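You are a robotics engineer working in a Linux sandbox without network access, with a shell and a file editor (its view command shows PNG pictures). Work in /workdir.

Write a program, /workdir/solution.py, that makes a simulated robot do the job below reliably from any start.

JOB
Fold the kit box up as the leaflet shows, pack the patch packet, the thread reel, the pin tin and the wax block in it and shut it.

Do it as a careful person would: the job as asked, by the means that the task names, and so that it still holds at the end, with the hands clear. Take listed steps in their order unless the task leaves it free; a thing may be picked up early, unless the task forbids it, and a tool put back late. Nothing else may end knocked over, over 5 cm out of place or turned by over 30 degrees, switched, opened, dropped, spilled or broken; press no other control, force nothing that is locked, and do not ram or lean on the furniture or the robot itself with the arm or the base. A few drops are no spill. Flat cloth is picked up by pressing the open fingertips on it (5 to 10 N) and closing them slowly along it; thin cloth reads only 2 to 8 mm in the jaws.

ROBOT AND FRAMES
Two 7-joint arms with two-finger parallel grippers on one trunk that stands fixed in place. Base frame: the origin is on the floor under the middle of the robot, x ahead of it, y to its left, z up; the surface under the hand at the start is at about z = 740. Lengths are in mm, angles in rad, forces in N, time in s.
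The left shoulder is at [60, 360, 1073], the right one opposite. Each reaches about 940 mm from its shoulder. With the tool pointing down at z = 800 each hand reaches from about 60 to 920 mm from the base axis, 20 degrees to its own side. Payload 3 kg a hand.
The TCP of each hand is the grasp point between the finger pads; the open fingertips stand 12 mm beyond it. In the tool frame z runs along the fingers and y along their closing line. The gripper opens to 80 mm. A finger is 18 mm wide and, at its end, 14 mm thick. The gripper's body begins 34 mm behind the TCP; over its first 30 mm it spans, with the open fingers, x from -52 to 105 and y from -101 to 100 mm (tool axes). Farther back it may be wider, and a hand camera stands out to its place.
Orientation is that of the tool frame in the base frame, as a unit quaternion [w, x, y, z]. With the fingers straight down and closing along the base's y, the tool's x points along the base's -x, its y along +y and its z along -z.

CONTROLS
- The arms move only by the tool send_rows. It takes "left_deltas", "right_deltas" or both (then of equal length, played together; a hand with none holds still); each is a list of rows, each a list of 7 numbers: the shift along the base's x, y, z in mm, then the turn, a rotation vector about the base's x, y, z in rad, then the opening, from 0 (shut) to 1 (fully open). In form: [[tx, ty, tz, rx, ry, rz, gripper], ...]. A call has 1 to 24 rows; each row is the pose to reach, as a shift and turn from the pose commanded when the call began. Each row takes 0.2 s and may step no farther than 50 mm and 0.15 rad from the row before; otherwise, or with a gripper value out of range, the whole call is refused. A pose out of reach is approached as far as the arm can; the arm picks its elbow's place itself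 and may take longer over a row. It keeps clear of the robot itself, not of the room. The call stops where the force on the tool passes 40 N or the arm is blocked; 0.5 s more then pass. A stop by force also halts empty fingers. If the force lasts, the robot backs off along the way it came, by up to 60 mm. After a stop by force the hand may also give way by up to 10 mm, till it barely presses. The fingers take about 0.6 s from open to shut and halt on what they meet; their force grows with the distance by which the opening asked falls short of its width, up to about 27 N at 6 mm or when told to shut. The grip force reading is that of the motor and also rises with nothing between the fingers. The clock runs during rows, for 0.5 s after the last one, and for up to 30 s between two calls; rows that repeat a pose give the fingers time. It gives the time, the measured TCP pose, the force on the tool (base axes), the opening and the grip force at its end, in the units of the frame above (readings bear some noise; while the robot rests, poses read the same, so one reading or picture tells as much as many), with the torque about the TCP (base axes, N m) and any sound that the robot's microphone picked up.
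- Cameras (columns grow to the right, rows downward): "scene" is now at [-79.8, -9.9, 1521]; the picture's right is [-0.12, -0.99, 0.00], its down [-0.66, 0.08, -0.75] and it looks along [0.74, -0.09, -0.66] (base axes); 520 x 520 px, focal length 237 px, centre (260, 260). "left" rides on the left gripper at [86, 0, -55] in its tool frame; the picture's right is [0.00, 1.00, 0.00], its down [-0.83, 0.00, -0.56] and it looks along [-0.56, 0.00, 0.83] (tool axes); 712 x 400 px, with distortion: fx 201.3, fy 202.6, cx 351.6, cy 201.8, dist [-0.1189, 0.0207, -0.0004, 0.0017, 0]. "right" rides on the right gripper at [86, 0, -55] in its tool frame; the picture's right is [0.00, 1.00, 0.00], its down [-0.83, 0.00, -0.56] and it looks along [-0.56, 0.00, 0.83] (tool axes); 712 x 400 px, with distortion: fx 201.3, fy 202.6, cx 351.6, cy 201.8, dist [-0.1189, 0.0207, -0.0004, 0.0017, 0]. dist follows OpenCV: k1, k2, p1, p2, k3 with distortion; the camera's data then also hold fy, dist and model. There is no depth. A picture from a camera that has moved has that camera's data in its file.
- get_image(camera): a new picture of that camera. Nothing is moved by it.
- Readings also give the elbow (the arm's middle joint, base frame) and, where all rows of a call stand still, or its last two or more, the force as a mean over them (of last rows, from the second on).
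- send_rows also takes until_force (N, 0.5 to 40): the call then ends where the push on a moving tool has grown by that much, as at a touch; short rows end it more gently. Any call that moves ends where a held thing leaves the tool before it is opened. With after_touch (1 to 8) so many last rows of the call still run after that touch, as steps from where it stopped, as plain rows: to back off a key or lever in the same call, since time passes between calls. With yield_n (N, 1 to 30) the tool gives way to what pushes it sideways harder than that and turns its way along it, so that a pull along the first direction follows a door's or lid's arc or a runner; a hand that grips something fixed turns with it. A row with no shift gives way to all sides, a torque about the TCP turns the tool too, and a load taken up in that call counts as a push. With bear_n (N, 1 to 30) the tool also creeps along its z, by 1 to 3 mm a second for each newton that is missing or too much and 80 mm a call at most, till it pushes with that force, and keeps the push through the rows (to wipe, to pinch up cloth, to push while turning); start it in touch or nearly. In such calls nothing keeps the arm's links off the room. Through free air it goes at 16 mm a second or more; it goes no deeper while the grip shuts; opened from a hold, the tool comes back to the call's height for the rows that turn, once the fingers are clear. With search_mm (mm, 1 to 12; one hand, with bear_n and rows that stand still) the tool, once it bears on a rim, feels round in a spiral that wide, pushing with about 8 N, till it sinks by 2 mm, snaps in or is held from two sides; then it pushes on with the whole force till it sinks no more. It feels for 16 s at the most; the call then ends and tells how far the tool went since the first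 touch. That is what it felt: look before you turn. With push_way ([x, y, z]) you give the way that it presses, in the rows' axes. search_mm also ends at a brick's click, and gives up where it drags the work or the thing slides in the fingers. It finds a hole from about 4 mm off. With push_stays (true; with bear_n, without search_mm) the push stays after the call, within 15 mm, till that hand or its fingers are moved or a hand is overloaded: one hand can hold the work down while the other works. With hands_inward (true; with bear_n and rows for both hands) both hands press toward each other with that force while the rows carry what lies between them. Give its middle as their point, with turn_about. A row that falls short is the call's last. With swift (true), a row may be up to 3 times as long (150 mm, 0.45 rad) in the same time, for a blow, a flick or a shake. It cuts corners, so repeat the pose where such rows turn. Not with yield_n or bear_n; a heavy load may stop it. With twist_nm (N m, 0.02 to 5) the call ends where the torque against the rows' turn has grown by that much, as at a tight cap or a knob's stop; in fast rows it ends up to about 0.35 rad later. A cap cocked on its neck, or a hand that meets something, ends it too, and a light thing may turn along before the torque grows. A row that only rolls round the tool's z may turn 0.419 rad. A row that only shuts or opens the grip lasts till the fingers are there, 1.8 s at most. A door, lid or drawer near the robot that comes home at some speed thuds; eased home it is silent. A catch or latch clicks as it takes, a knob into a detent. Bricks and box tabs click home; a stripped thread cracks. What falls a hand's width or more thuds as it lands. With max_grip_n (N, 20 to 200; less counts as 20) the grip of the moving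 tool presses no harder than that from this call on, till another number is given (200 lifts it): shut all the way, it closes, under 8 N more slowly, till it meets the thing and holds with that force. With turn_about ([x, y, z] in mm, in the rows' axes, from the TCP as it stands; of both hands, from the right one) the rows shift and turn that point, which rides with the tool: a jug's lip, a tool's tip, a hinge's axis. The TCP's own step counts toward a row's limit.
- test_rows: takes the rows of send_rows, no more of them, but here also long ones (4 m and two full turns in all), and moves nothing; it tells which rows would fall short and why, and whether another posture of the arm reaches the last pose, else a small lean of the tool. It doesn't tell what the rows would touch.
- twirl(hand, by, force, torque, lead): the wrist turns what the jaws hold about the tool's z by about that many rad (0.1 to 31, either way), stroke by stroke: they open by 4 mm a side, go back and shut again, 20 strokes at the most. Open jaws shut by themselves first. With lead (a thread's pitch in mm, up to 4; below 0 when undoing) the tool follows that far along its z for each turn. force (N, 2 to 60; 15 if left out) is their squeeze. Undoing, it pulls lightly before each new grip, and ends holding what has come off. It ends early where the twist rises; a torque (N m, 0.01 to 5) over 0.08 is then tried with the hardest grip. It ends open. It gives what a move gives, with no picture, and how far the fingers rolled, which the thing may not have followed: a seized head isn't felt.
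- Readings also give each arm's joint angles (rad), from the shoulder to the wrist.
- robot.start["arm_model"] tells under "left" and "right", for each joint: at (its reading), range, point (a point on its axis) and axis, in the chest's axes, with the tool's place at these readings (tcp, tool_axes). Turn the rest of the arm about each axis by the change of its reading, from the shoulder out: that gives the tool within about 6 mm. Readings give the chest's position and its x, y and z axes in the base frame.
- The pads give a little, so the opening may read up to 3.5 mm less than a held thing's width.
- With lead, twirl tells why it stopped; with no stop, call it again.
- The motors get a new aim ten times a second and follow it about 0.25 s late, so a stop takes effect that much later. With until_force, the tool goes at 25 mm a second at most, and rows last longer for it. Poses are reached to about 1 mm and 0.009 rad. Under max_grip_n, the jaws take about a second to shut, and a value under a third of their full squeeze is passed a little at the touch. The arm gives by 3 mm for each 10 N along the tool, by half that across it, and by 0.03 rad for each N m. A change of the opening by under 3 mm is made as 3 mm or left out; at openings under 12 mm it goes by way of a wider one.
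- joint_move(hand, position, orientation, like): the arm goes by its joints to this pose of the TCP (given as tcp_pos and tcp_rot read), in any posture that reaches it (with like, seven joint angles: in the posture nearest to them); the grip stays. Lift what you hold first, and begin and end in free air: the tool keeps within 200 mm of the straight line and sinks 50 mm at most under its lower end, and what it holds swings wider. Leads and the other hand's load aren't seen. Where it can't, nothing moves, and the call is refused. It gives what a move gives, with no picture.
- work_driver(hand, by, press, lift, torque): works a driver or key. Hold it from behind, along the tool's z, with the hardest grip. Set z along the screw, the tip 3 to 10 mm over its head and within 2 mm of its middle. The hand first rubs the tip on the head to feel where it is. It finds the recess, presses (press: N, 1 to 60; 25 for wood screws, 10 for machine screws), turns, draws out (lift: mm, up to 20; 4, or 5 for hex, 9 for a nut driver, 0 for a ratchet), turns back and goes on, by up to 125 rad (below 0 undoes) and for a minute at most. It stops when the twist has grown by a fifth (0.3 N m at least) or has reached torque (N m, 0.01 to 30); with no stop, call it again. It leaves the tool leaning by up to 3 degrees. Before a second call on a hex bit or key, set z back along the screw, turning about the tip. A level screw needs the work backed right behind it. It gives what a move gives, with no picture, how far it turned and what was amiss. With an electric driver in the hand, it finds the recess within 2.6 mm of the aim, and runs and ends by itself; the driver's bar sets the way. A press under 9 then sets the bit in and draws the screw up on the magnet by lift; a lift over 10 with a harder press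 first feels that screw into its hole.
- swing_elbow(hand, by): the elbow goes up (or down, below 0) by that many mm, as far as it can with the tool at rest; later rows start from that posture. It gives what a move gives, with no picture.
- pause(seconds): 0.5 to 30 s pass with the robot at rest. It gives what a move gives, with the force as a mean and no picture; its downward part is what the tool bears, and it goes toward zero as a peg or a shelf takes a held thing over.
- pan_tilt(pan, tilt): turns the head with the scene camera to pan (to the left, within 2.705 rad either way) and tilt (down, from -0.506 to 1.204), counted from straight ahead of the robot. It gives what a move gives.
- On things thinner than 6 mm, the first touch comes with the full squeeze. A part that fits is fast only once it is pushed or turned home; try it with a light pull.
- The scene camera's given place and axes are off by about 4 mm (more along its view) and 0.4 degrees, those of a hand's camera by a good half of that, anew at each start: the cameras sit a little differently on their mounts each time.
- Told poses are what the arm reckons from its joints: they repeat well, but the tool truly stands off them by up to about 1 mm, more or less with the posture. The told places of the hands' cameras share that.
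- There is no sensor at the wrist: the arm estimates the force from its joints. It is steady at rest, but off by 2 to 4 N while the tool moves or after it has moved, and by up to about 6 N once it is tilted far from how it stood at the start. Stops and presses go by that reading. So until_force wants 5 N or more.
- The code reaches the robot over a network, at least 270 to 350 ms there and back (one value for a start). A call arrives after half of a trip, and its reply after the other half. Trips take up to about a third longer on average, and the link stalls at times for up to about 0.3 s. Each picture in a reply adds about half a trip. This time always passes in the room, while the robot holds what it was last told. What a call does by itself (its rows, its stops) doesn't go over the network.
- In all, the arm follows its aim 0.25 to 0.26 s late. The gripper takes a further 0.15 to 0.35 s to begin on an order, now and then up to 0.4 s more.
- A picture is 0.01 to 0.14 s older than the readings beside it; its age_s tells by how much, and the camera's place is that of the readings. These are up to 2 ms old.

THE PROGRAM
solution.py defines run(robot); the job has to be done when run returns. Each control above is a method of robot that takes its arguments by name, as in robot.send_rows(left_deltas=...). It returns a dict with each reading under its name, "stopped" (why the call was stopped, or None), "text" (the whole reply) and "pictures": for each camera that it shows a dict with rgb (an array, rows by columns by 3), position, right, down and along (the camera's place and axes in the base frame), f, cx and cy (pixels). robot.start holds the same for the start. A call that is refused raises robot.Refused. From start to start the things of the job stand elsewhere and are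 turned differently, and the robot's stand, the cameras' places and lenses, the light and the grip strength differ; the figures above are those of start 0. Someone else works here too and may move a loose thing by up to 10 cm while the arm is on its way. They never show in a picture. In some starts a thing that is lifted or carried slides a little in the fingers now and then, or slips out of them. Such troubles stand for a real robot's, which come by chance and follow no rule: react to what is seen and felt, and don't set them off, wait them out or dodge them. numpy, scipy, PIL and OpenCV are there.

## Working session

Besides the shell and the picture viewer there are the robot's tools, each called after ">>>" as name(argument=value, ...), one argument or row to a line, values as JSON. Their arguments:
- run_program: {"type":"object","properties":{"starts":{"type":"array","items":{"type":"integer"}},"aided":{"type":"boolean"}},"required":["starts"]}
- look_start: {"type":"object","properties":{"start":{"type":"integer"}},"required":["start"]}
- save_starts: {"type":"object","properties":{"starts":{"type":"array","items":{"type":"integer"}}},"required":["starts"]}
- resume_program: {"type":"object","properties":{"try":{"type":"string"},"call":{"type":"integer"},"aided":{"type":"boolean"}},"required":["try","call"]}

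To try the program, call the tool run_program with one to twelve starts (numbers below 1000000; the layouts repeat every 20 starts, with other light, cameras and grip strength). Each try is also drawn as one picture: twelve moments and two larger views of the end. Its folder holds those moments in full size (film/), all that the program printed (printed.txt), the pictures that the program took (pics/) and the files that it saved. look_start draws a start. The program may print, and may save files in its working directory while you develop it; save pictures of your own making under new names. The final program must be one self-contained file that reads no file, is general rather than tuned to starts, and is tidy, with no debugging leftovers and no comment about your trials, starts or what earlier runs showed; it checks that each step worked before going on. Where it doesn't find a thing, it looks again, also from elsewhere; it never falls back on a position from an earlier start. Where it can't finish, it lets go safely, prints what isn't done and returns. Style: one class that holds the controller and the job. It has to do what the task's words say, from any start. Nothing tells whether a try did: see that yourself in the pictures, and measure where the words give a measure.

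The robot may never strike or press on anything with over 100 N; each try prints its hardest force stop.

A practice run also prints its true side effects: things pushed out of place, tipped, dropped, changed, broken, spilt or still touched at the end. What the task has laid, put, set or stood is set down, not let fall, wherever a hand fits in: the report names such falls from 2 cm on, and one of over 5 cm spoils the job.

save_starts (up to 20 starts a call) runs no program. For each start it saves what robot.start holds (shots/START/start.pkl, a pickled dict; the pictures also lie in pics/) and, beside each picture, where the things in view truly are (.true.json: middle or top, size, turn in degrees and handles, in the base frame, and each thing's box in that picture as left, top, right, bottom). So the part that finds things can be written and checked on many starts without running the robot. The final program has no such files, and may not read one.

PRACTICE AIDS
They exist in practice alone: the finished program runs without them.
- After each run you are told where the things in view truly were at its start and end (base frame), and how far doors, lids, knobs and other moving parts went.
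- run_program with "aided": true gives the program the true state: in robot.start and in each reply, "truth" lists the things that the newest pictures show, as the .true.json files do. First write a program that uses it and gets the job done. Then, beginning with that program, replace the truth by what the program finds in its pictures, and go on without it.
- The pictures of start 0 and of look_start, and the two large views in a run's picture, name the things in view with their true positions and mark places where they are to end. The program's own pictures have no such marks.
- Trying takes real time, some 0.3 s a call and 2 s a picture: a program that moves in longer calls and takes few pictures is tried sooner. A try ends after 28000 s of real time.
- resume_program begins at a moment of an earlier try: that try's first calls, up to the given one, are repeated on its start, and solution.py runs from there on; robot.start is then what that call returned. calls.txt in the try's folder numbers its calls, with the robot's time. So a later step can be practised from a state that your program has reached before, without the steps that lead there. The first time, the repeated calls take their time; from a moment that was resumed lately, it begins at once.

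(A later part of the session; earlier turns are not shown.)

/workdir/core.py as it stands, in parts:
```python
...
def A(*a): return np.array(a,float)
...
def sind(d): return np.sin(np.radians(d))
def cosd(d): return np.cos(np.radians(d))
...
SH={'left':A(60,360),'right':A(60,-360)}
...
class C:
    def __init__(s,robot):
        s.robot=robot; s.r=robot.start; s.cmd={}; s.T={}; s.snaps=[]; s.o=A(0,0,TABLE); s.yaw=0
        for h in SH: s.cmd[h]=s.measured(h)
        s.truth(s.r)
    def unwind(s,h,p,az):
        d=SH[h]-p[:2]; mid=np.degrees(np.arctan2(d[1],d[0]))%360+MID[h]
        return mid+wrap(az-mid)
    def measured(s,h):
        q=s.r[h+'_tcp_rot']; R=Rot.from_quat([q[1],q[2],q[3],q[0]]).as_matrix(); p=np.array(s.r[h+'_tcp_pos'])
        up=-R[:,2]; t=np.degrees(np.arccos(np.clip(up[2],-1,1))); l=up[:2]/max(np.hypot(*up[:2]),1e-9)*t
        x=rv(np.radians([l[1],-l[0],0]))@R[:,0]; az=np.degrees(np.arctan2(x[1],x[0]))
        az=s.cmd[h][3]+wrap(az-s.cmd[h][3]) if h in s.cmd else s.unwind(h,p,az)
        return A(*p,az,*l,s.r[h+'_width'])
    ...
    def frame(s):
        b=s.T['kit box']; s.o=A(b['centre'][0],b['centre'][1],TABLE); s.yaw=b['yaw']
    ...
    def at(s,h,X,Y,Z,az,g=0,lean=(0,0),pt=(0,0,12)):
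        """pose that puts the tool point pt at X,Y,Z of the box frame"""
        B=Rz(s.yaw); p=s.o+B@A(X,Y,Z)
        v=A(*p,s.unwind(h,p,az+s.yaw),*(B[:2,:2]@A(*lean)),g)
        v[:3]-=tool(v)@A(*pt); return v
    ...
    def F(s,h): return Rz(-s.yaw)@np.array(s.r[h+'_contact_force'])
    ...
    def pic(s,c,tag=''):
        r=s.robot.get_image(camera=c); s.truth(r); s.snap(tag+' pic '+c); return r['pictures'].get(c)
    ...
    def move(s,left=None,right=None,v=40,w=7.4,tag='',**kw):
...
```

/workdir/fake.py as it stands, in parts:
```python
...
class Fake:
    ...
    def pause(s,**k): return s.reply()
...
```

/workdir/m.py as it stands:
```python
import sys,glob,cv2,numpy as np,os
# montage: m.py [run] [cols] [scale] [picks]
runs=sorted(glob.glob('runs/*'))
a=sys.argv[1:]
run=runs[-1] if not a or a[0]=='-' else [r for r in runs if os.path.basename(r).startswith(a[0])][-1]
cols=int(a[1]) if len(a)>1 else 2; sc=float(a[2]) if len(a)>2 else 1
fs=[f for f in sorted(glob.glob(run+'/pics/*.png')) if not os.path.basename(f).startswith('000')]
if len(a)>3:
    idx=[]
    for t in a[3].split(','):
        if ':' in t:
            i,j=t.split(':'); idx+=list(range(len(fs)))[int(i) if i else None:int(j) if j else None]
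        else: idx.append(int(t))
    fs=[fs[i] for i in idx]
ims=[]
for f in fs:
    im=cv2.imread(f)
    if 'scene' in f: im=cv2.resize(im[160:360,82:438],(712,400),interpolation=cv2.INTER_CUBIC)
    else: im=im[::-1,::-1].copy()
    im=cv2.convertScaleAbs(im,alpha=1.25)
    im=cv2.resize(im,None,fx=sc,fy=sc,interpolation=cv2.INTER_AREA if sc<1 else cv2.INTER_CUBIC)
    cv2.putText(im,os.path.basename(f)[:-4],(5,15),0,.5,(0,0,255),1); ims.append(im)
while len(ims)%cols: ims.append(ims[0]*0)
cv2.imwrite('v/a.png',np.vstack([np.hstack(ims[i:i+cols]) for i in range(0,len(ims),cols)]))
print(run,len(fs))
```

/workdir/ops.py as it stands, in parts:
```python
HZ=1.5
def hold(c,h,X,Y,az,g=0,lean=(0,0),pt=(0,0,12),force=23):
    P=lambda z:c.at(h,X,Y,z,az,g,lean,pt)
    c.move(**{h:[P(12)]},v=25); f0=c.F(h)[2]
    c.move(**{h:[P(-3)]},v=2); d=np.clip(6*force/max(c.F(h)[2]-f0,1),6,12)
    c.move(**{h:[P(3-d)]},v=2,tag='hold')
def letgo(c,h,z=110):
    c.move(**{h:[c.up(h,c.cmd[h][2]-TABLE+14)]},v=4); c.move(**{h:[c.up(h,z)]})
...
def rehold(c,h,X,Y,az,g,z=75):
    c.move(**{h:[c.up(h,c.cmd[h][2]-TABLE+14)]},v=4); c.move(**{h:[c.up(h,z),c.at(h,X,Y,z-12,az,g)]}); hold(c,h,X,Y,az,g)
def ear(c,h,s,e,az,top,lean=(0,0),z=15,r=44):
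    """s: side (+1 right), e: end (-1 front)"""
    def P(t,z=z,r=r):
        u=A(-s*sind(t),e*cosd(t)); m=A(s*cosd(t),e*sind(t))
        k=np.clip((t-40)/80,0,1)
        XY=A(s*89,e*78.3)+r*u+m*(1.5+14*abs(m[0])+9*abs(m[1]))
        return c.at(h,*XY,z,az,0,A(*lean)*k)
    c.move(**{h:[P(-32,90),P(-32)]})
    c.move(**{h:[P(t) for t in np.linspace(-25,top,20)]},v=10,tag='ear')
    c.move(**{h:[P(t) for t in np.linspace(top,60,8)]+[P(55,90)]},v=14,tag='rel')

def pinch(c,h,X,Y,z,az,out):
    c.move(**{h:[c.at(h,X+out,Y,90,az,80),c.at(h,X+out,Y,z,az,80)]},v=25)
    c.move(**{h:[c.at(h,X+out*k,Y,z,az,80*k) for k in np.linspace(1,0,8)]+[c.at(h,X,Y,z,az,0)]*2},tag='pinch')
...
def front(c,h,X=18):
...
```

View /workdir/runs/021_start10/film.png

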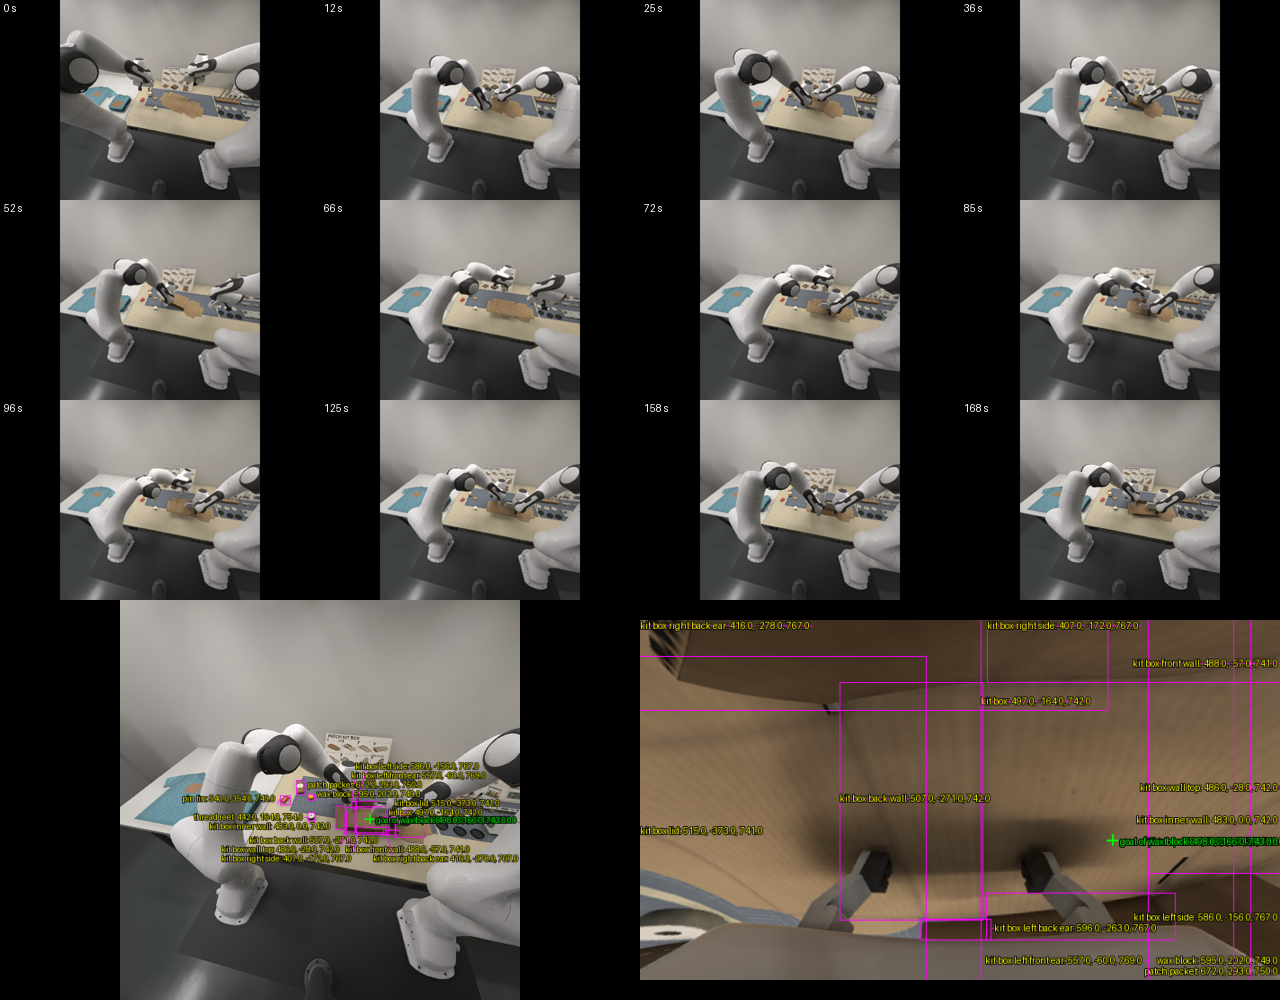

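```bash
cd /workdir && tail -30 runs/021_start10/calls.txt | tr '\n' ';' && cat > e2.py <<'EOF'
def run(robot):
    c=C(robot); c.pic('left'); c.frame(); h='left'; s=-1; e=-1; az=270
    c.cmd['right'][2]-=7.8
    def P(t,z=22,r=44,lean=(0,-8)):
        u=A(-s*sind(t),e*cosd(t)); m=A(s*cosd(t),e*sind(t))
        k=np.clip((t-80)/40,0,1)
        XY=A(s*89,e*78.3)+r*u+m*(1.5+14*abs(m[0])+9*abs(m[1]))
        return c.at(h,*XY,z,az,0,A(*lean)*k)
    c.move(left=[P(-32,90),P(-32)])
    for t in range(-10,141,15):
        c.move(left=[P(t-10),P(t-5),P(t)],v=10,tag=f'ear{t}')
        if t in (35,80,110,140): c.pic('left')
    c.move(**{h:[P(t) for t in np.linspace(140,60,8)]+[P(55,90)]},v=14,tag='rel')
    c.pic('left')
EOF
cat core.py ops.py e2.py > solution.py
```

```text
25 63.3 s send_rows;26 65.7 s send_rows;27 66.0 s get_image;28 67.3 s send_rows;29 69.6 s send_rows;30 70.0 s get_image;31 72.0 s send_rows;32 74.5 s send_rows;33 75.6 s send_rows;34 77.4 s send_rows;35 80.3 s send_rows;36 85.2 s send_rows;37 87.2 s send_rows;38 88.7 s send_rows;39 90.3 s send_rows;40 92.0 s send_rows;41 93.5 s send_rows;42 96.0 s send_rows;43 97.1 s send_rows;44 97.5 s get_image;45 99.3 s send_rows;46 104.3 s send_rows;47 125.2 s pause;48 128.9 s send_rows;49 131.9 s send_rows;50 137.0 s send_rows;51 157.8 s pause;52 161.5 s send_rows;53 164.3 s send_rows;54 168.2 s send_rows;
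```

>>> resume_program(
  try="021_start10",
  call=52,
  aided=true,
)

```text
start 10: the program crashed; ended at 179 s after 12 calls; force stops 1, the hardest at 45 N; side effects: kit box back is still touched; kit box lid is still touched; kit box left front ear is still touched; picture: runs/022_start10/film.png
truly, at the start (base frame, mm): kit box middle [600.0, -53.0, 741.0], turned 161.0 degrees; patch packet middle [672.0, 293.0, 750.0], turned 21.0 degrees; kit box inside top [599.0, -55.0, 743.0], turned 161.0 degrees; thread reel middle [442.0, 164.0, 754.0], turned -60.0 degrees; pin tin middle [540.0, 354.0, 749.0], turned -16.0 degrees; wax block middle [595.0, 202.0, 749.0], turned -26.0 degrees; kit box left back ear middle [671.0, -191.0, 741.0], turned to 0.0 degrees (shut 90.0, open 0.0); kit box back wall middle [565.0, -155.0, 741.0], turned to -0.0 degrees (shut 90.0, open 0.0); kit box left lid wing middle [627.0, -287.0, 741.0], turned to 0.0 degrees (shut 90.0, open 0.0); kit box left side middle [706.0, -90.0, 741.0], turned to 0.0 degrees (shut 90.0, open 0.0); kit box lid middle [532.0, -251.0, 741.0], turned to 0.0 degrees (shut 90.0, open 0.0); kit box right front ear middle [529.0, 85.0, 741.0], turned to -0.0 degrees (shut 90.0, open 0.0); kit box right back ear middle [459.0, -118.0, 741.0], turned to 0.0 degrees (shut 90.0, open 0.0); box leaflet middle [894.0, -45.0, 873.0], turned -88.0 degrees; kit box right lid wing middle [435.0, -221.0, 741.0], turned to 0.0 degrees (shut 90.0, open 0.0); kit box left front ear middle [741.0, 12.0, 741.0], turned to -0.0 degrees (shut 90.0, open 0.0)
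truly, at the end (base frame, mm): kit box middle [487.0, -176.0, 742.0], turned -174.0 degrees; patch packet middle [672.0, 293.0, 750.0], turned 21.0 degrees; kit box inside top [487.0, -178.0, 743.0], turned -174.0 degrees; thread reel middle [442.0, 164.0, 754.0], turned -60.0 degrees; pin tin middle [540.0, 354.0, 749.0], turned -16.0 degrees; wax block middle [595.0, 202.0, 749.0], turned -26.0 degrees; kit box back wall middle [498.0, -283.0, 741.0], turned to 0.2 degrees (shut 90.0, open 0.0); kit box left front ear middle [554.0, -63.0, 769.0], turned to 20.9 degrees (shut 90.0, open 0.0); kit box left back ear middle [587.0, -273.0, 767.0], turned to -1.2 degrees (shut 90.0, open 0.0); kit box wall top middle [472.0, -41.0, 742.0], turned to -0.2 degrees (shut 90.0, open 0.0); kit box front wall middle [475.0, -69.0, 742.0], turned to -0.9 degrees (shut 90.0, open 0.0); kit box right back ear middle [404.0, -292.0, 765.0], turned to 0.2 degrees (shut 90.0, open 0.0); kit box inner wall middle [469.0, -12.0, 742.0], turned to 1.4 degrees (shut 90.0, open 0.0); kit box left side middle [575.0, -167.0, 767.0], turned to 84.1 degrees (shut 90.0, open 0.0); kit box lid middle [509.0, -384.0, 741.0], turned to 0.0 degrees (shut 90.0, open 0.0); kit box right side middle [392.0, -186.0, 766.0], turned to 70.5 degrees (shut 90.0, open 0.0)
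truly, parts that move: kit box left back ear turns from 90 (shut) to 0 (open) degrees: 0 at the start, -2.8 to 0.3 on the way, -1.2 at the end; kit box back wall turns from 90 (shut) to 0 (open) degrees: -0 at the start, -0 to 2.7 on the way, 0.2 at the end; kit box left lid wing turns from 90 (shut) to 0 (open) degrees: 0 at the start, 0 to 0.2 on the way, 0.2 at the end; kit box left side turns from 90 (shut) to 0 (open) degrees: 0 at the start, 0 to 134.7 on the way, 84.1 at the end; kit box lid turns from 90 (shut) to 0 (open) degrees: 0 at the start, 0 to 0.9 on the way, 0 at the end; kit box right front ear turns from 90 (shut) to 0 (open) degrees: -0 at the start, -0.5 to -0 on the way, -0.5 at the end; kit box right back ear turns from 90 (shut) to 0 (open) degrees: 0 at the start, -0.5 to 0.2 on the way, 0.2 at the end; kit box right lid wing turns from 90 (shut) to 0 (open) degrees: 0 at the start, 0 to 0 on the way, 0 at the end
Traceback (most recent call last):
  File "solution.py", line 187, in run
    c.move(left=[P(t-10),P(t-5),P(t)],v=10,tag=f'ear{t}')
    ~~~~~~^^^^^^^^^^^^^^^^^^^^^^^^^^^^^^^^^^^^^^^^^^^^^^^
  File "solution.py", line 87, in move
    if 'until_force' not in kw: s.snap('STOP'); raise Stopped(r['stopped'])
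                                                ^^^^^^^^^^^^^^^^^^^^^^^^^^^
<run_path>.Stopped: stopped in row 3 (left hand): the force on the tool passed its limit at 45 N (the readings are from after the stop); the commanded pose is now the measured one
```

```bash
cd /workdir && ./L; python3 m.py - 2 0.9
```

```text
 # 0 pic left box[513, -149] y179.0 RS=80 LS=80
ear-10 l tcp[-113.4 -118.5 33.7] e[-0.2 0.2 -0.3] F[-0.6 0.9 0.6] # 1 ear-10 box[513, -149] y179.0 LFE=5 LS=81 RS=80
ear5 l tcp[-101.7 -122.8 34. ] e[-0.3 0.8 0. ] F[0.8 0.5 -0.6] # 2 ear5 box[513, -149] y179.0 LFE=9 LS=91 RS=80
ear20 l tcp[-91.1 -125.8 33.8] e[-0.5 -0.1 -0.2] F[-0.1 0.5 -2.4] # 3 ear20 box[513, -149] y179.0 LFE=13 LS=99 RS=80
ear35 l tcp[-80.2 -125.1 34.3] e[-1.6 -0.4 0.3] F[-3.4 -1.1 -1.2] # 4 ear35 box[512, -149] y179.0 t1 LFE=19 WT=2 FW=-4 LS=106 RS=80
 # 5 pic left box[512, -149] y179.0 t1 LFE=19 WT=2 FW=-4 LS=106 RS=80
ear50 l tcp[-71.3 -122.6 35.6] e[-4.8 -2.7 1.6] F[-7.9 -5.2 0.4] # 6 ear50 box[511, -149] y180.0 t2 BW=2 LFE=28 FW=-8 WT=4 IW=2 LS=107 RS=80
ear65 l tcp[-63.1 -119.8 35.9] e[-7.4 -8.8 1.9] F[-12.7 -17.5 4.8] # 7 ear65 box[508, -151] y-179.0 t3 BW=2 LFE=31 FW=-11 WT=6 LBE=-2 IW=2 LS=110 RS=80
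ear80 l tcp[-56.4 -112.9 37. ] e[-8.5 -14.4 3. ] F[-12.3 -31.3 7.4] # 8 ear80 box[507, -154] y-179.0 t4 BW=3 LFE=38 FW=-16 WT=10 LBE=-3 IW=2 LS=111 RS=74
 # 9 pic left box[507, -154] y-179.0 t4 BW=3 LFE=38 FW=-16 WT=10 LBE=-3 IW=2 LS=111 RS=72
ear95 l tcp[-54.9 -110. 36. ] e[-10.7 -23.2 2. ] F[-0.4 -0. -2.5] stopped in row 3 (left hand): the force on the tool passed its limit a EXTRA stopped in row 3 (left hand): the force on the tool passed its limit at 45 N (the readings are from after the stop); the commanded pose is now the measured one
 # 10 STOP box[487, -176] y-174.0 LFE=20 LS=85 RS=70
runs/022_start10 3
```

View /workdir/v/a.png

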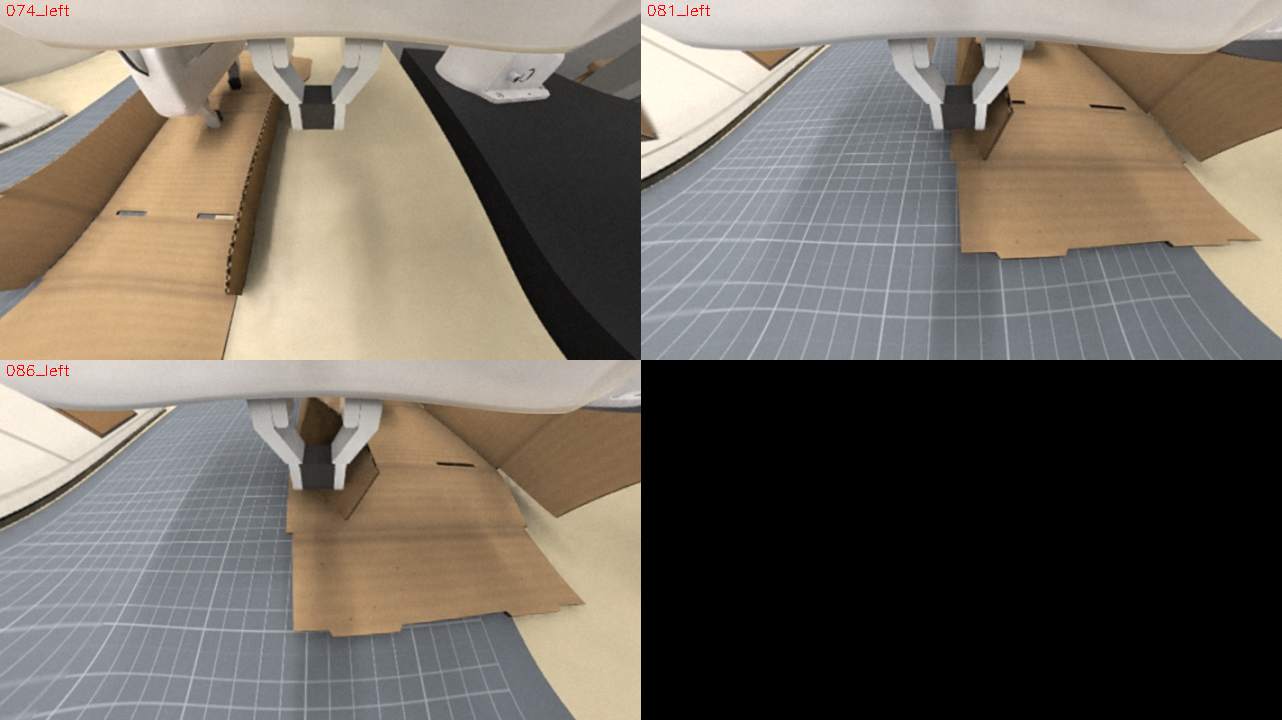

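```bash
cd /workdir && python3 - <<'EOF'
s=open('ops.py').read()
a=s.index('def ear('); b=s.index('def pinch(')
s=s[:a]+'''def ear(c,h,s,e,top,z=17,r=44,secs=0,flip=0,steps=0):
    """s: side (+1 right), e: end (-1 front); the finger's side face stays flat on the ear"""
    def P(t,z=z,off=0):
        u=A(-s*sind(t),e*cosd(t)); m=A(s*cosd(t),e*sind(t))
        return c.at(h,*(A(s*88,e*78.3)+r*u+m*(10.5+off)),z,90-90*s+s*e*t+flip)
    c.move(**{h:[P(0,95,22),P(0,z,22)]})
    if steps:
        for t in range(0,top+1,20): c.move(**{h:[P(max(0,t-14)),P(max(0,t-7)),P(t)]},v=6,tag=f'ear{t}')
    else: c.move(**{h:[P(t) for t in np.linspace(0,top,21)]},v=6,tag='ear')
    if secs: c.robot.pause(seconds=secs)
    c.move(**{h:[P(t) for t in np.linspace(top,70,11)]+[P(70,z,10),P(70,95,10)]},v=25,tag='rel')

'''+s[b:]
open('ops.py','w').write(s)
EOF
cat > e2.py <<'EOF'
def run(robot):
    c=C(robot); c.pic('left'); c.frame(); h='left'
    rehold(c,'right',0,165,0,80,z=40)
    ear(c,h,-1,-1,140,steps=1); c.pic('left')
    ear(c,h,1,-1,140); c.pic('left')
    c.move(left=[c.at('left',0,-220,120,270),c.at('left',18,-220,120,360)])
    c.pic('left')
    rehold(c,'right',-55,95,180,80,z=90); c.frame()
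    front(c,'left')
    c.pic('left')
EOF
cat core.py ops.py e2.py > solution.py
```

```text
(no output)
```

>>> resume_program(
  try="021_start10",
  call=52,
  aided=true,
)

```text
start 10: the program crashed; ended at 169 s after 5 calls; force stops 1, the hardest at 42 N; side effects: kit box back is still touched; kit box lid is still touched; picture: runs/023_start10/film.png
truly, at the start (base frame, mm): kit box middle [600.0, -53.0, 741.0], turned 161.0 degrees; patch packet middle [672.0, 293.0, 750.0], turned 21.0 degrees; kit box inside top [599.0, -55.0, 743.0], turned 161.0 degrees; thread reel middle [442.0, 164.0, 754.0], turned -60.0 degrees; pin tin middle [540.0, 354.0, 749.0], turned -16.0 degrees; wax block middle [595.0, 202.0, 749.0], turned -26.0 degrees; kit box left back ear middle [671.0, -191.0, 741.0], turned to 0.0 degrees (shut 90.0, open 0.0); kit box back wall middle [565.0, -155.0, 741.0], turned to -0.0 degrees (shut 90.0, open 0.0); kit box left lid wing middle [627.0, -287.0, 741.0], turned to 0.0 degrees (shut 90.0, open 0.0); kit box left side middle [706.0, -90.0, 741.0], turned to 0.0 degrees (shut 90.0, open 0.0); kit box lid middle [532.0, -251.0, 741.0], turned to 0.0 degrees (shut 90.0, open 0.0); kit box right front ear middle [529.0, 85.0, 741.0], turned to -0.0 degrees (shut 90.0, open 0.0); kit box right back ear middle [459.0, -118.0, 741.0], turned to 0.0 degrees (shut 90.0, open 0.0); box leaflet middle [894.0, -45.0, 873.0], turned -88.0 degrees; kit box right lid wing middle [435.0, -221.0, 741.0], turned to 0.0 degrees (shut 90.0, open 0.0); kit box left front ear middle [741.0, 12.0, 741.0], turned to -0.0 degrees (shut 90.0, open 0.0)
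truly, at the end (base frame, mm): kit box middle [513.0, -149.0, 742.0], turned 179.0 degrees; patch packet middle [672.0, 293.0, 750.0], turned 21.0 degrees; kit box inside top [513.0, -151.0, 743.0], turned 179.0 degrees; thread reel middle [442.0, 164.0, 754.0], turned -60.0 degrees; pin tin middle [540.0, 354.0, 749.0], turned -16.0 degrees; wax block middle [595.0, 202.0, 749.0], turned -26.0 degrees; kit box lid middle [509.0, -358.0, 741.0], turned to 0.0 degrees (shut 90.0, open 0.0); kit box back wall middle [511.0, -256.0, 741.0], turned to -0.0 degrees (shut 90.0, open 0.0); kit box right front ear middle [423.0, -40.0, 767.0], turned to -0.5 degrees (shut 90.0, open 0.0); kit box right side middle [422.0, -147.0, 767.0], turned to 79.9 degrees (shut 90.0, open 0.0); kit box right back ear middle [419.0, -254.0, 767.0], turned to -0.5 degrees (shut 90.0, open 0.0); kit box left back ear middle [602.0, -257.0, 767.0], turned to -1.0 degrees (shut 90.0, open 0.0); kit box left lid wing middle [610.0, -363.0, 742.0], turned to 0.2 degrees (shut 90.0, open 0.0); kit box right lid wing middle [407.0, -359.0, 742.0], turned to 0.1 degrees (shut 90.0, open 0.0); kit box lid flap middle [507.0, -456.0, 742.0], turned to 0.0 degrees (shut 90.0, open 0.0); kit box front wall middle [515.0, -42.0, 742.0], turned to 0.0 degrees (shut 90.0, open 0.0)
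truly, parts that move: kit box left back ear turns from 90 (shut) to 0 (open) degrees: 0 at the start, -1 to 0 on the way, -1 at the end; kit box back wall turns from 90 (shut) to 0 (open) degrees: -0 at the start, -0 to -0 on the way, -0 at the end; kit box left lid wing turns from 90 (shut) to 0 (open) degrees: 0 at the start, 0 to 0.2 on the way, 0.2 at the end; kit box left side turns from 90 (shut) to 0 (open) degrees: 0 at the start, 0 to 80.1 on the way, 80.1 at the end; kit box lid turns from 90 (shut) to 0 (open) degrees: 0 at the start, 0 to 0 on the way, 0 at the end; kit box right front ear turns from 90 (shut) to 0 (open) degrees: -0 at the start, -0.5 to -0 on the way, -0.5 at the end; kit box right back ear turns from 90 (shut) to 0 (open) degrees: 0 at the start, -0.5 to 0 on the way, -0.5 at the end; kit box right lid wing turns from 90 (shut) to 0 (open) degrees: 0 at the start, 0 to 0.1 on the way, 0.1 at the end
Traceback (most recent call last):
  File "solution.py", line 180, in run
    rehold(c,'right',0,165,0,80,z=40)
    ~~~~~~^^^^^^^^^^^^^^^^^^^^^^^^^^^
  File "solution.py", line 124, in rehold
    c.move(**{h:[c.up(h,c.cmd[h][2]-TABLE+14)]},v=4); c.move(**{h:[c.up(h,z),c.at(h,X,Y,z-12,az,g)]}); hold(c,h,X,Y,az,g)
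                                                                                                       ~~~~^^^^^^^^^^^^^^
  File "solution.py", line 95, in hold
    c.move(**{h:[P(-3)]},v=2); d=np.clip(6*force/max(c.F(h)[2]-f0,1),6,12)
    ~~~~~~^^^^^^^^^^^^^^^^^^^
  File "solution.py", line 87, in move
    if 'until_force' not in kw: s.snap('STOP'); raise Stopped(r['stopped'])
                                                ^^^^^^^^^^^^^^^^^^^^^^^^^^^
<run_path>.Stopped: stopped in row 8 (right hand): the force on the tool passed its limit at 42 N (the readings are from after the stop); the commanded pose is now the measured one
```

```bash
cd /workdir && ./L; python3 m.py - 2 0.9
```

```text
 # 0 pic left box[513, -149] y179.0 RS=80 LS=80
 r tcp[0.3 165.4 15.2] e[0.3 0.4 6.2] F[-0.9 1.4 2.9] w=79.7 stopped in row 8 (right hand): the force on the tool passed its limit EXTRA stopped in row 8 (right hand): the force on the tool passed its limit at 42 N (the readings are from after the stop); the commanded pose is now the measured one
 # 1 STOP box[513, -149] y179.0 RS=80
runs/023_start10 1
```

View /workdir/v/a.png

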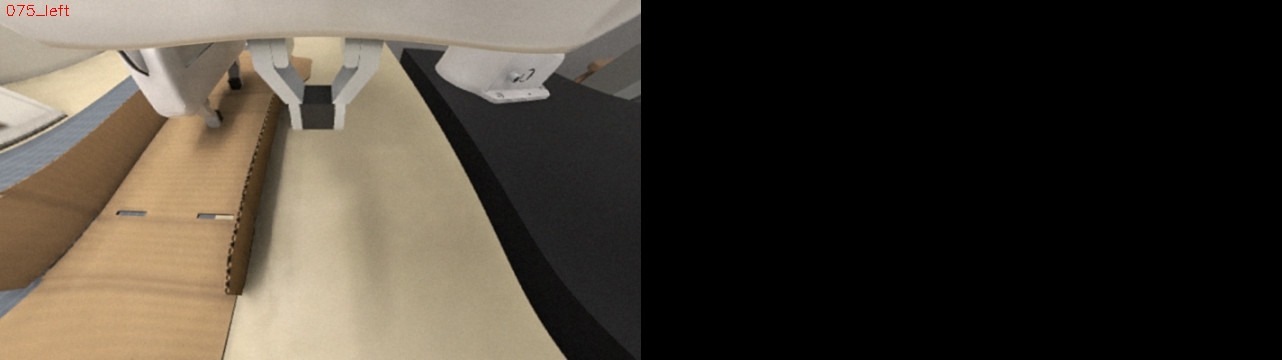

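```bash
cd /workdir && python3 - <<'EOF'
s=open('ops.py').read()
a=s.index('def hold('); b=s.index('def letgo(')
s=s[:a]+'''def hold(c,h,X,Y,az,g=0,lean=(0,0),pt=(0,0,12),force=23,Z=3):
    P=lambda z:c.at(h,X,Y,Z+z,az,g,lean,pt)
    c.move(**{h:[P(9)]},v=25); f0=c.F(h)[2]
    c.move(**{h:[P(z) for z in (6,4,2.8,2,1.4,.8,.2,-.4,-1,-1.8,-3,-4.5,-6)]}); d=np.clip(6*force/max(c.F(h)[2]-f0,1),3,12)
    c.move(**{h:[P(-d)]},v=2,tag='hold')
'''+s[b:]
open('ops.py','w').write(s)
EOF
cat core.py ops.py e2.py > solution.py
```

```text
(no output)
```

>>> resume_program(
  try="021_start10",
  call=52,
  aided=true,
)

```text
start 10: the program crashed; ended at 227 s after 28 calls; force stops 1, the hardest at 40 N; side effects: kit box is still touched; kit box lid is still touched; picture: runs/024_start10/film.png
truly, at the start (base frame, mm): kit box middle [600.0, -53.0, 741.0], turned 161.0 degrees; patch packet middle [672.0, 293.0, 750.0], turned 21.0 degrees; kit box inside top [599.0, -55.0, 743.0], turned 161.0 degrees; thread reel middle [442.0, 164.0, 754.0], turned -60.0 degrees; pin tin middle [540.0, 354.0, 749.0], turned -16.0 degrees; wax block middle [595.0, 202.0, 749.0], turned -26.0 degrees; kit box left back ear middle [671.0, -191.0, 741.0], turned to 0.0 degrees (shut 90.0, open 0.0); kit box back wall middle [565.0, -155.0, 741.0], turned to -0.0 degrees (shut 90.0, open 0.0); kit box left lid wing middle [627.0, -287.0, 741.0], turned to 0.0 degrees (shut 90.0, open 0.0); kit box left side middle [706.0, -90.0, 741.0], turned to 0.0 degrees (shut 90.0, open 0.0); kit box lid middle [532.0, -251.0, 741.0], turned to 0.0 degrees (shut 90.0, open 0.0); kit box right front ear middle [529.0, 85.0, 741.0], turned to -0.0 degrees (shut 90.0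, open 0.0); kit box right back ear middle [459.0, -118.0, 741.0], turned to 0.0 degrees (shut 90.0, open 0.0); box leaflet middle [894.0, -45.0, 873.0], turned -88.0 degrees; kit box right lid wing middle [435.0, -221.0, 741.0], turned to 0.0 degrees (shut 90.0, open 0.0); kit box left front ear middle [741.0, 12.0, 741.0], turned to -0.0 degrees (shut 90.0, open 0.0)
truly, at the end (base frame, mm): kit box middle [513.0, -149.0, 741.0], turned 179.0 degrees; patch packet middle [672.0, 293.0, 750.0], turned 21.0 degrees; kit box inside top [513.0, -151.0, 743.0], turned 179.0 degrees; thread reel middle [442.0, 164.0, 754.0], turned -60.0 degrees; pin tin middle [540.0, 354.0, 749.0], turned -16.0 degrees; wax block middle [595.0, 202.0, 749.0], turned -26.0 degrees; kit box left back ear middle [604.0, -257.0, 766.0], turned to -1.0 degrees (shut 90.0, open 0.0); kit box back wall middle [511.0, -256.0, 741.0], turned to -0.0 degrees (shut 90.0, open 0.0); kit box left side middle [606.0, -151.0, 766.0], turned to 76.8 degrees (shut 90.0, open 0.0); kit box lid middle [509.0, -358.0, 741.0], turned to 0.0 degrees (shut 90.0, open 0.0); kit box left lid wing middle [611.0, -363.0, 742.0], turned to 0.2 degrees (shut 90.0, open 0.0); kit box inner wall middle [516.0, 16.0, 742.0], turned to 0.0 degrees (shut 90.0, open 0.0); kit box right back ear middle [419.0, -254.0, 766.0], turned to -0.5 degrees (shut 90.0, open 0.0); kit box wall top middle [516.0, -13.0, 742.0], turned to -0.0 degrees (shut 90.0, open 0.0); kit box right front ear middle [450.0, -61.0, 773.0], turned to 72.1 degrees (shut 90.0, open 0.0); kit box front wall middle [515.0, -42.0, 742.0], turned to 0.0 degrees (shut 90.0, open 0.0)
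truly, parts that move: kit box left back ear turns from 90 (shut) to 0 (open) degrees: 0 at the start, -1 to 0 on the way, -1 at the end; kit box back wall turns from 90 (shut) to 0 (open) degrees: -0 at the start, -0 to 0.1 on the way, -0 at the end; kit box left lid wing turns from 90 (shut) to 0 (open) degrees: 0 at the start, 0 to 0.2 on the way, 0.2 at the end; kit box left side turns from 90 (shut) to 0 (open) degrees: 0 at the start, 0 to 90.6 on the way, 76.8 at the end; kit box lid turns from 90 (shut) to 0 (open) degrees: 0 at the start, 0 to 0 on the way, 0 at the end; kit box right front ear turns from 90 (shut) to 0 (open) degrees: -0 at the start, -0.5 to 138.8 on the way, 72.1 at the end; kit box right back ear turns from 90 (shut) to 0 (open) degrees: 0 at the start, -0.5 to 0 on the way, -0.5 at the end; kit box right lid wing turns from 90 (shut) to 0 (open) degrees: 0 at the start, 0 to 0.1 on the way, 0.1 at the end
Traceback (most recent call last):
  File "solution.py", line 185, in run
    rehold(c,'right',-55,95,180,80,z=90); c.frame()
    ~~~~~~^^^^^^^^^^^^^^^^^^^^^^^^^^^^^^
  File "solution.py", line 124, in rehold
    c.move(**{h:[c.up(h,c.cmd[h][2]-TABLE+14)]},v=4); c.move(**{h:[c.up(h,z),c.at(h,X,Y,z-12,az,g)]}); hold(c,h,X,Y,az,g)
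                                                                                                       ~~~~^^^^^^^^^^^^^^
  File "solution.py", line 95, in hold
    c.move(**{h:[P(z) for z in (6,4,2.8,2,1.4,.8,.2,-.4,-1,-1.8,-3,-4.5,-6)]}); d=np.clip(6*force/max(c.F(h)[2]-f0,1),3,12)
    ~~~~~~^^^^^^^^^^^^^^^^^^^^^^^^^^^^^^^^^^^^^^^^^^^^^^^^^^^^^^^^^^^^^^^^^^^^
  File "solution.py", line 87, in move
    if 'until_force' not in kw: s.snap('STOP'); raise Stopped(r['stopped'])
                                                ^^^^^^^^^^^^^^^^^^^^^^^^^^^
<run_path>.Stopped: stopped in row 13 (right hand): the force on the tool passed its limit at 40 N (the readings are from after the stop); the commanded pose is now the measured one
```

```bash
cd /workdir && ./L; python3 m.py - 2 0.9
```

```text
 # 0 pic left box[513, -149] y179.0 RS=80 LS=80
hold r tcp[1.3 166. 14.9] e[1.3 1. 3.7] F[9. 4.1 31.7] w=79.7 # 1 hold box[513, -149] y179.0 RS=80
ear0 l tcp[-98.9 -122.3 29.3] e[-0.4 -0. 0.3] F[-1.7 -1.7 -1.7] # 2 ear0 box[513, -149] y179.0 LFE=4
ear20 l tcp[-82.9 -123.5 29.8] e[-0. -0.2 0.8] F[-2.1 -0.7 -2.1] # 3 ear20 box[513, -149] y179.0 LFE=18
ear40 l tcp[-68.2 -119. 28.3] e[-0.5 -0.3 -0.7] F[-0.5 -2.9 0.6] # 4 ear40 box[513, -149] y179.0 LFE=38
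ear60 l tcp[-55.5 -110.3 28.9] e[-0.3 -0.9 -0.1] F[0. -2.7 -0.9] # 5 ear60 box[513, -149] y179.0 LFE=59
ear80 l tcp[-46.9 -97.2 28.9] e[-0.4 -1. -0.1] F[-0.2 -2. -0.3] # 6 ear80 box[513, -149] y179.0 LFE=81 LS=91
ear100 l tcp[-42.5 -80.9 28.2] e[0.3 0.1 -0.8] F[-0.2 -4.3 -1.4] # 7 ear100 box[513, -149] y179.0 LFE=107 LS=90
ear120 l tcp[-44.6 -65.9 28.5] e[0.1 -0.5 -0.5] F[1.8 -2.3 -0.9] # 8 ear120 box[513, -149] y179.0 LFE=120 LS=80
ear140 l tcp[-51.3 -51.7 28.9] e[0.4 -0.4 -0.1] F[1.8 -1.8 -2.2] # 9 ear140 box[513, -149] y179.0 LFE=139 LS=78
rel l tcp[-53.2 -112.4 106.9] e[0.4 0.2 -0.1] F[2.5 -1.9 -2.4] # 10 rel box[513, -149] y179.0 LFE=72
 # 11 pic left box[513, -149] y179.0 LFE=72
ear l tcp[50.9 -51.1 29. ] e[-0.8 0.2 0. ] F[-0.4 -2.2 -1.3] # 12 ear box[513, -149] y179.0 RFE=139 RS=77
rel l tcp[53.5 -112.5 106.9] e[-0.2 0.1 -0.1] F[0.5 -1.1 -2. ] # 13 rel box[513, -149] y179.0 RFE=72
 # 14 pic left box[513, -149] y179.0 RFE=72
 # 15 pic left box[513, -149] y179.0 RFE=72
 r tcp[-54.9 95.5 15.8] e[0.1 0.5 6.8] F[-3. 0.9 4.5] w=79.7 stopped in row 13 (right hand): the force on the tool passed its limit EXTRA stopped in row 13 (right hand): the force on the tool passed its limit at 40 N (the readings are from after the stop); the commanded pose is now the measured one
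 # 16 STOP box[513, -149] y179.0 LS=77 RFE=72
runs/024_start10 4
```

View /workdir/v/a.png

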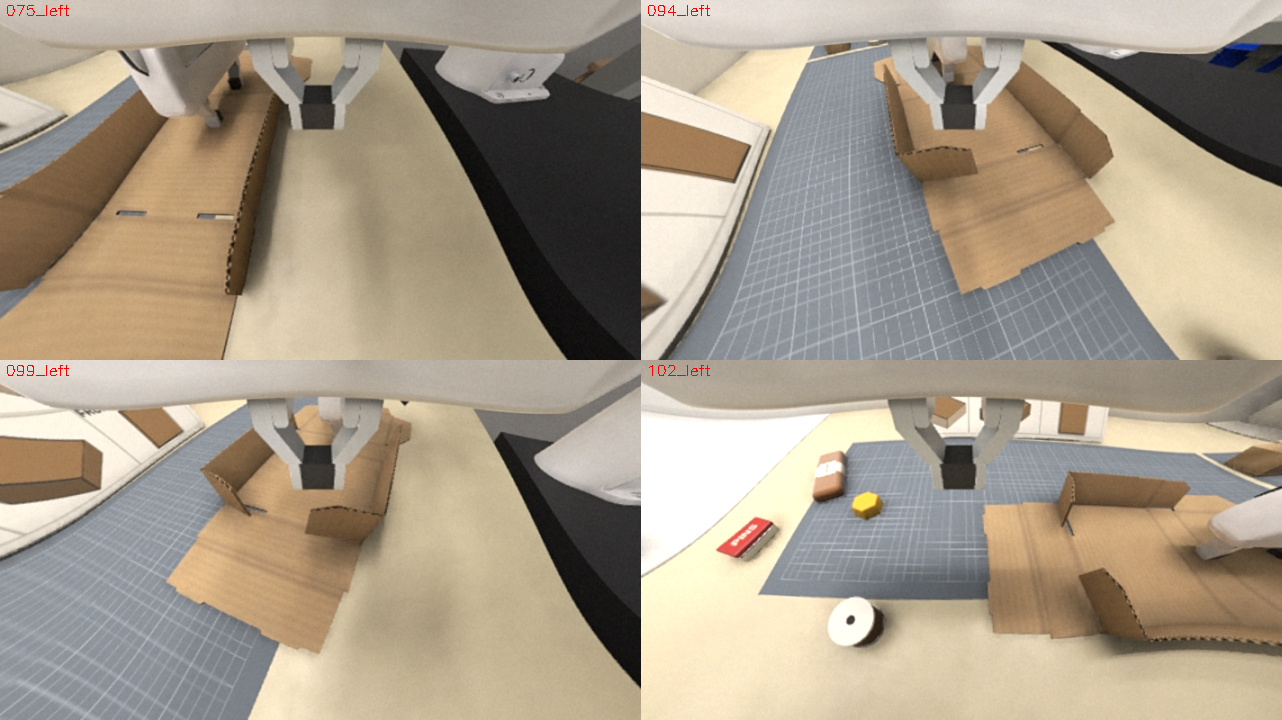

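```bash
cd /workdir && python3 - <<'EOF'
s=open('core.py').read()
s=s.replace("""        for h in SH: s.cmd[h]=s.measured(h)
""","""        for h in SH:
            s.cmd[h]=s.measured(h); f=s.r[h+'_contact_force'][2]
            if f>12: s.cmd[h][2]-=(f+1)/2.9
            if s.cmd[h][6]<6: s.cmd[h][6]=0
            if s.cmd[h][6]>78: s.cmd[h][6]=80
""")
open('core.py','w').write(s)
EOF
tail -9 runs/024_start10/calls.txt | tr '\n' ';'
cat > e2.py <<'EOF'
def run(robot):
    c=C(robot); c.pic('left'); c.frame(); h='left'
    rehold(c,'right',-55,95,180,80,z=90); c.frame()
    front(c,'left')
    c.pic('left')
EOF
cat core.py ops.py e2.py > solution.py
```

```text
72 207.1 s send_rows;73 207.5 s get_image;74 211.9 s send_rows;75 212.3 s get_image;76 214.1 s send_rows;77 219.8 s send_rows;78 221.3 s send_rows;79 222.7 s send_rows;80 226.5 s send_rows;
```

>>> resume_program(
  try="024_start10",
  call=74,
  aided=true,
)

```text
start 10: the program ran to its end; ended at 259 s after 22 calls; force stops 0; side effects: kit box is still touched; kit box lid is still touched; picture: runs/025_start10/film.png
truly, at the start (base frame, mm): kit box middle [600.0, -53.0, 741.0], turned 161.0 degrees; patch packet middle [672.0, 293.0, 750.0], turned 21.0 degrees; kit box inside top [599.0, -55.0, 743.0], turned 161.0 degrees; thread reel middle [442.0, 164.0, 754.0], turned -60.0 degrees; pin tin middle [540.0, 354.0, 749.0], turned -16.0 degrees; wax block middle [595.0, 202.0, 749.0], turned -26.0 degrees; kit box left back ear middle [671.0, -191.0, 741.0], turned to 0.0 degrees (shut 90.0, open 0.0); kit box back wall middle [565.0, -155.0, 741.0], turned to -0.0 degrees (shut 90.0, open 0.0); kit box left lid wing middle [627.0, -287.0, 741.0], turned to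 0.0 degrees (shut 90.0, open 0.0); kit box left side middle [706.0, -90.0, 741.0], turned to 0.0 degrees (shut 90.0, open 0.0); kit box lid middle [532.0, -251.0, 741.0], turned to 0.0 degrees (shut 90.0, open 0.0); kit box right front ear middle [529.0, 85.0, 741.0], turned to -0.0 degrees (shut 90.0, open 0.0); kit box right back ear middle [459.0, -118.0, 741.0], turned to 0.0 degrees (shut 90.0, open 0.0); box leaflet middle [894.0, -45.0, 873.0], turned -88.0 degrees; kit box right lid wing middle [435.0, -221.0, 741.0], turned to 0.0 degrees (shut 90.0, open 0.0); kit box left front ear middle [741.0, 12.0, 741.0], turned to -0.0 degrees (shut 90.0, open 0.0)
truly, at the end (base frame, mm): kit box middle [514.0, -151.0, 741.0], turned 179.0 degrees; patch packet middle [672.0, 293.0, 750.0], turned 21.0 degrees; kit box inside top [514.0, -152.0, 743.0], turned 179.0 degrees; thread reel middle [442.0, 164.0, 754.0], turned -60.0 degrees; pin tin middle [540.0, 354.0, 749.0], turned -16.0 degrees; wax block middle [595.0, 202.0, 749.0], turned -26.0 degrees; kit box left back ear middle [606.0, -259.0, 766.0], turned to -1.0 degrees (shut 90.0, open 0.0); kit box back wall middle [513.0, -258.0, 741.0], turned to -0.0 degrees (shut 90.0, open 0.0); kit box right front ear middle [450.0, -63.0, 773.0], turned to 72.1 degrees (shut 90.0, open 0.0); kit box left side middle [606.0, -152.0, 766.0], turned to 76.8 degrees (shut 90.0, open 0.0); kit box left front ear middle [580.0, -64.0, 773.0], turned to 72.2 degrees (shut 90.0, open 0.0); kit box front wall middle [515.0, -43.0, 742.0], turned to 0.5 degrees (shut 90.0, open 0.0); kit box wall top middle [516.0, -15.0, 743.0], turned to 11.4 degrees (shut 90.0, open 0.0); kit box left lid wing middle [613.0, -364.0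, 742.0], turned to 0.2 degrees (shut 90.0, open 0.0); kit box lid middle [511.0, -360.0, 741.0], turned to 0.0 degrees (shut 90.0, open 0.0); kit box inner wall middle [516.0, 13.0, 749.0], turned to 1.2 degrees (shut 90.0, open 0.0)
truly, parts that move: kit box left back ear turns from 90 (shut) to 0 (open) degrees: 0 at the start, -1 to 0 on the way, -1 at the end; kit box back wall turns from 90 (shut) to 0 (open) degrees: -0 at the start, -0 to 0.1 on the way, -0 at the end; kit box left lid wing turns from 90 (shut) to 0 (open) degrees: 0 at the start, 0 to 0.2 on the way, 0.2 at the end; kit box left side turns from 90 (shut) to 0 (open) degrees: 0 at the start, 0 to 90.6 on the way, 76.8 at the end; kit box lid turns from 90 (shut) to 0 (open) degrees: 0 at the start, 0 to 0 on the way, 0 at the end; kit box right front ear turns from 90 (shut) to 0 (open) degrees: -0 at the start, -0.5 to 138.8 on the way, 72.1 at the end; kit box right back ear turns from 90 (shut) to 0 (open) degrees: 0 at the start, -0.5 to 0 on the way, -0.5 at the end; kit box right lid wing turns from 90 (shut) to 0 (open) degrees: 0 at the start, 0 to 0.1 on the way, 0.1 at the end
```

```bash
cd /workdir && ./L; python3 m.py - 2 0.9
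```

```text
 # 0 pic left box[513, -149] y179.0 RFE=72
hold r tcp[-54.9 94.6 15.5] e[0.1 -0.4 7.7] F[3.8 4.4 22.6] w=79.6 # 1 hold box[513, -149] y179.0 LS=77 RFE=72
lift l tcp[17.7 -131.4 96.2] e[-0.3 0. 1.4] F[0.7 0.2 -3.7] # 2 lift box[514, -151] y179.0 RFE=72 WT=8 LS=77 LFE=72
 # 3 pic scene box[514, -151] y179.0 RFE=72 WT=8 LS=77 LFE=72
roll 57.72499619290816 39.7906551299538roll l tcp[16.4 -110.5 63.6] e[-1.6 -0.9 1.4] F[-1.3 1.1 -5.3] w=39.8 # 4 roll box[514, -151] y179.0 RFE=72 WT=8 LFE=72 LS=77
wall l tcp[17.1 -76. 73. ] e[-0.9 -0.1 1.7] F[0.3 1.9 -5.6] w=39.8 # 5 wall box[514, -151] y179.0 RFE=72 LFE=72 WT=11 LS=77 RS=77
over80 l tcp[18.2 -70.6 67.9] e[0.2 0.2 0.8] F[0.2 0.1 -4.2] w=39.8 # 6 over80 box[514, -151] y179.0 RFE=72 LFE=72 WT=11 LS=77 RS=77
over100 l tcp[17.9 -67.7 62.2] e[-0.1 -0.6 0.6] F[0.9 0.8 -1.5] w=36.7 # 7 over100 box[514, -151] y179.0 RFE=72 LFE=72 WT=11 LS=77 RS=77
over120 l tcp[18.1 -65. 55.2] e[0.1 1. 1.4] F[-0.7 0.4 -0.6] w=33.7 # 8 over120 box[514, -151] y179.0 RFE=72 WT=11 LFE=72 LS=77 RS=77
over140 l tcp[16.9 -68.5 44.1] e[-1.1 -0.1 0.9] F[-0.2 -0.5 -1. ] w=30.8 # 9 over140 box[514, -151] y179.0 RFE=72 WT=11 LFE=72 LS=77 RS=77
over155 l tcp[17.5 -71.4 37.2] e[-0.5 -0. 1.1] F[-0.2 -0.5 -0.8] w=23.6 # 10 over155 box[514, -151] y179.0 RFE=72 WT=11 LFE=72 LS=77 RS=77
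 # 11 pic left box[514, -151] y179.0 RFE=72 WT=11 LFE=72 LS=77 RS=77
squeeze l tcp[17.1 -78.4 27.4] e[-0.9 -0.1 1.4] F[1. 1. -1.3] # 12 squeeze box[514, -151] y179.0 RFE=72 WT=11 LFE=72 LS=77 RS=77
rel l tcp[17.8 -78.3 112.6] e[-0.2 -0. 0.6] F[0.2 0.5 -3.7] w=40.0 # 13 rel box[514, -151] y179.0 RFE=72 LS=77 LFE=72 WT=11
 # 14 pic left box[514, -151] y179.0 RFE=72 LS=77 LFE=72 WT=11
runs/025_start10 4
```

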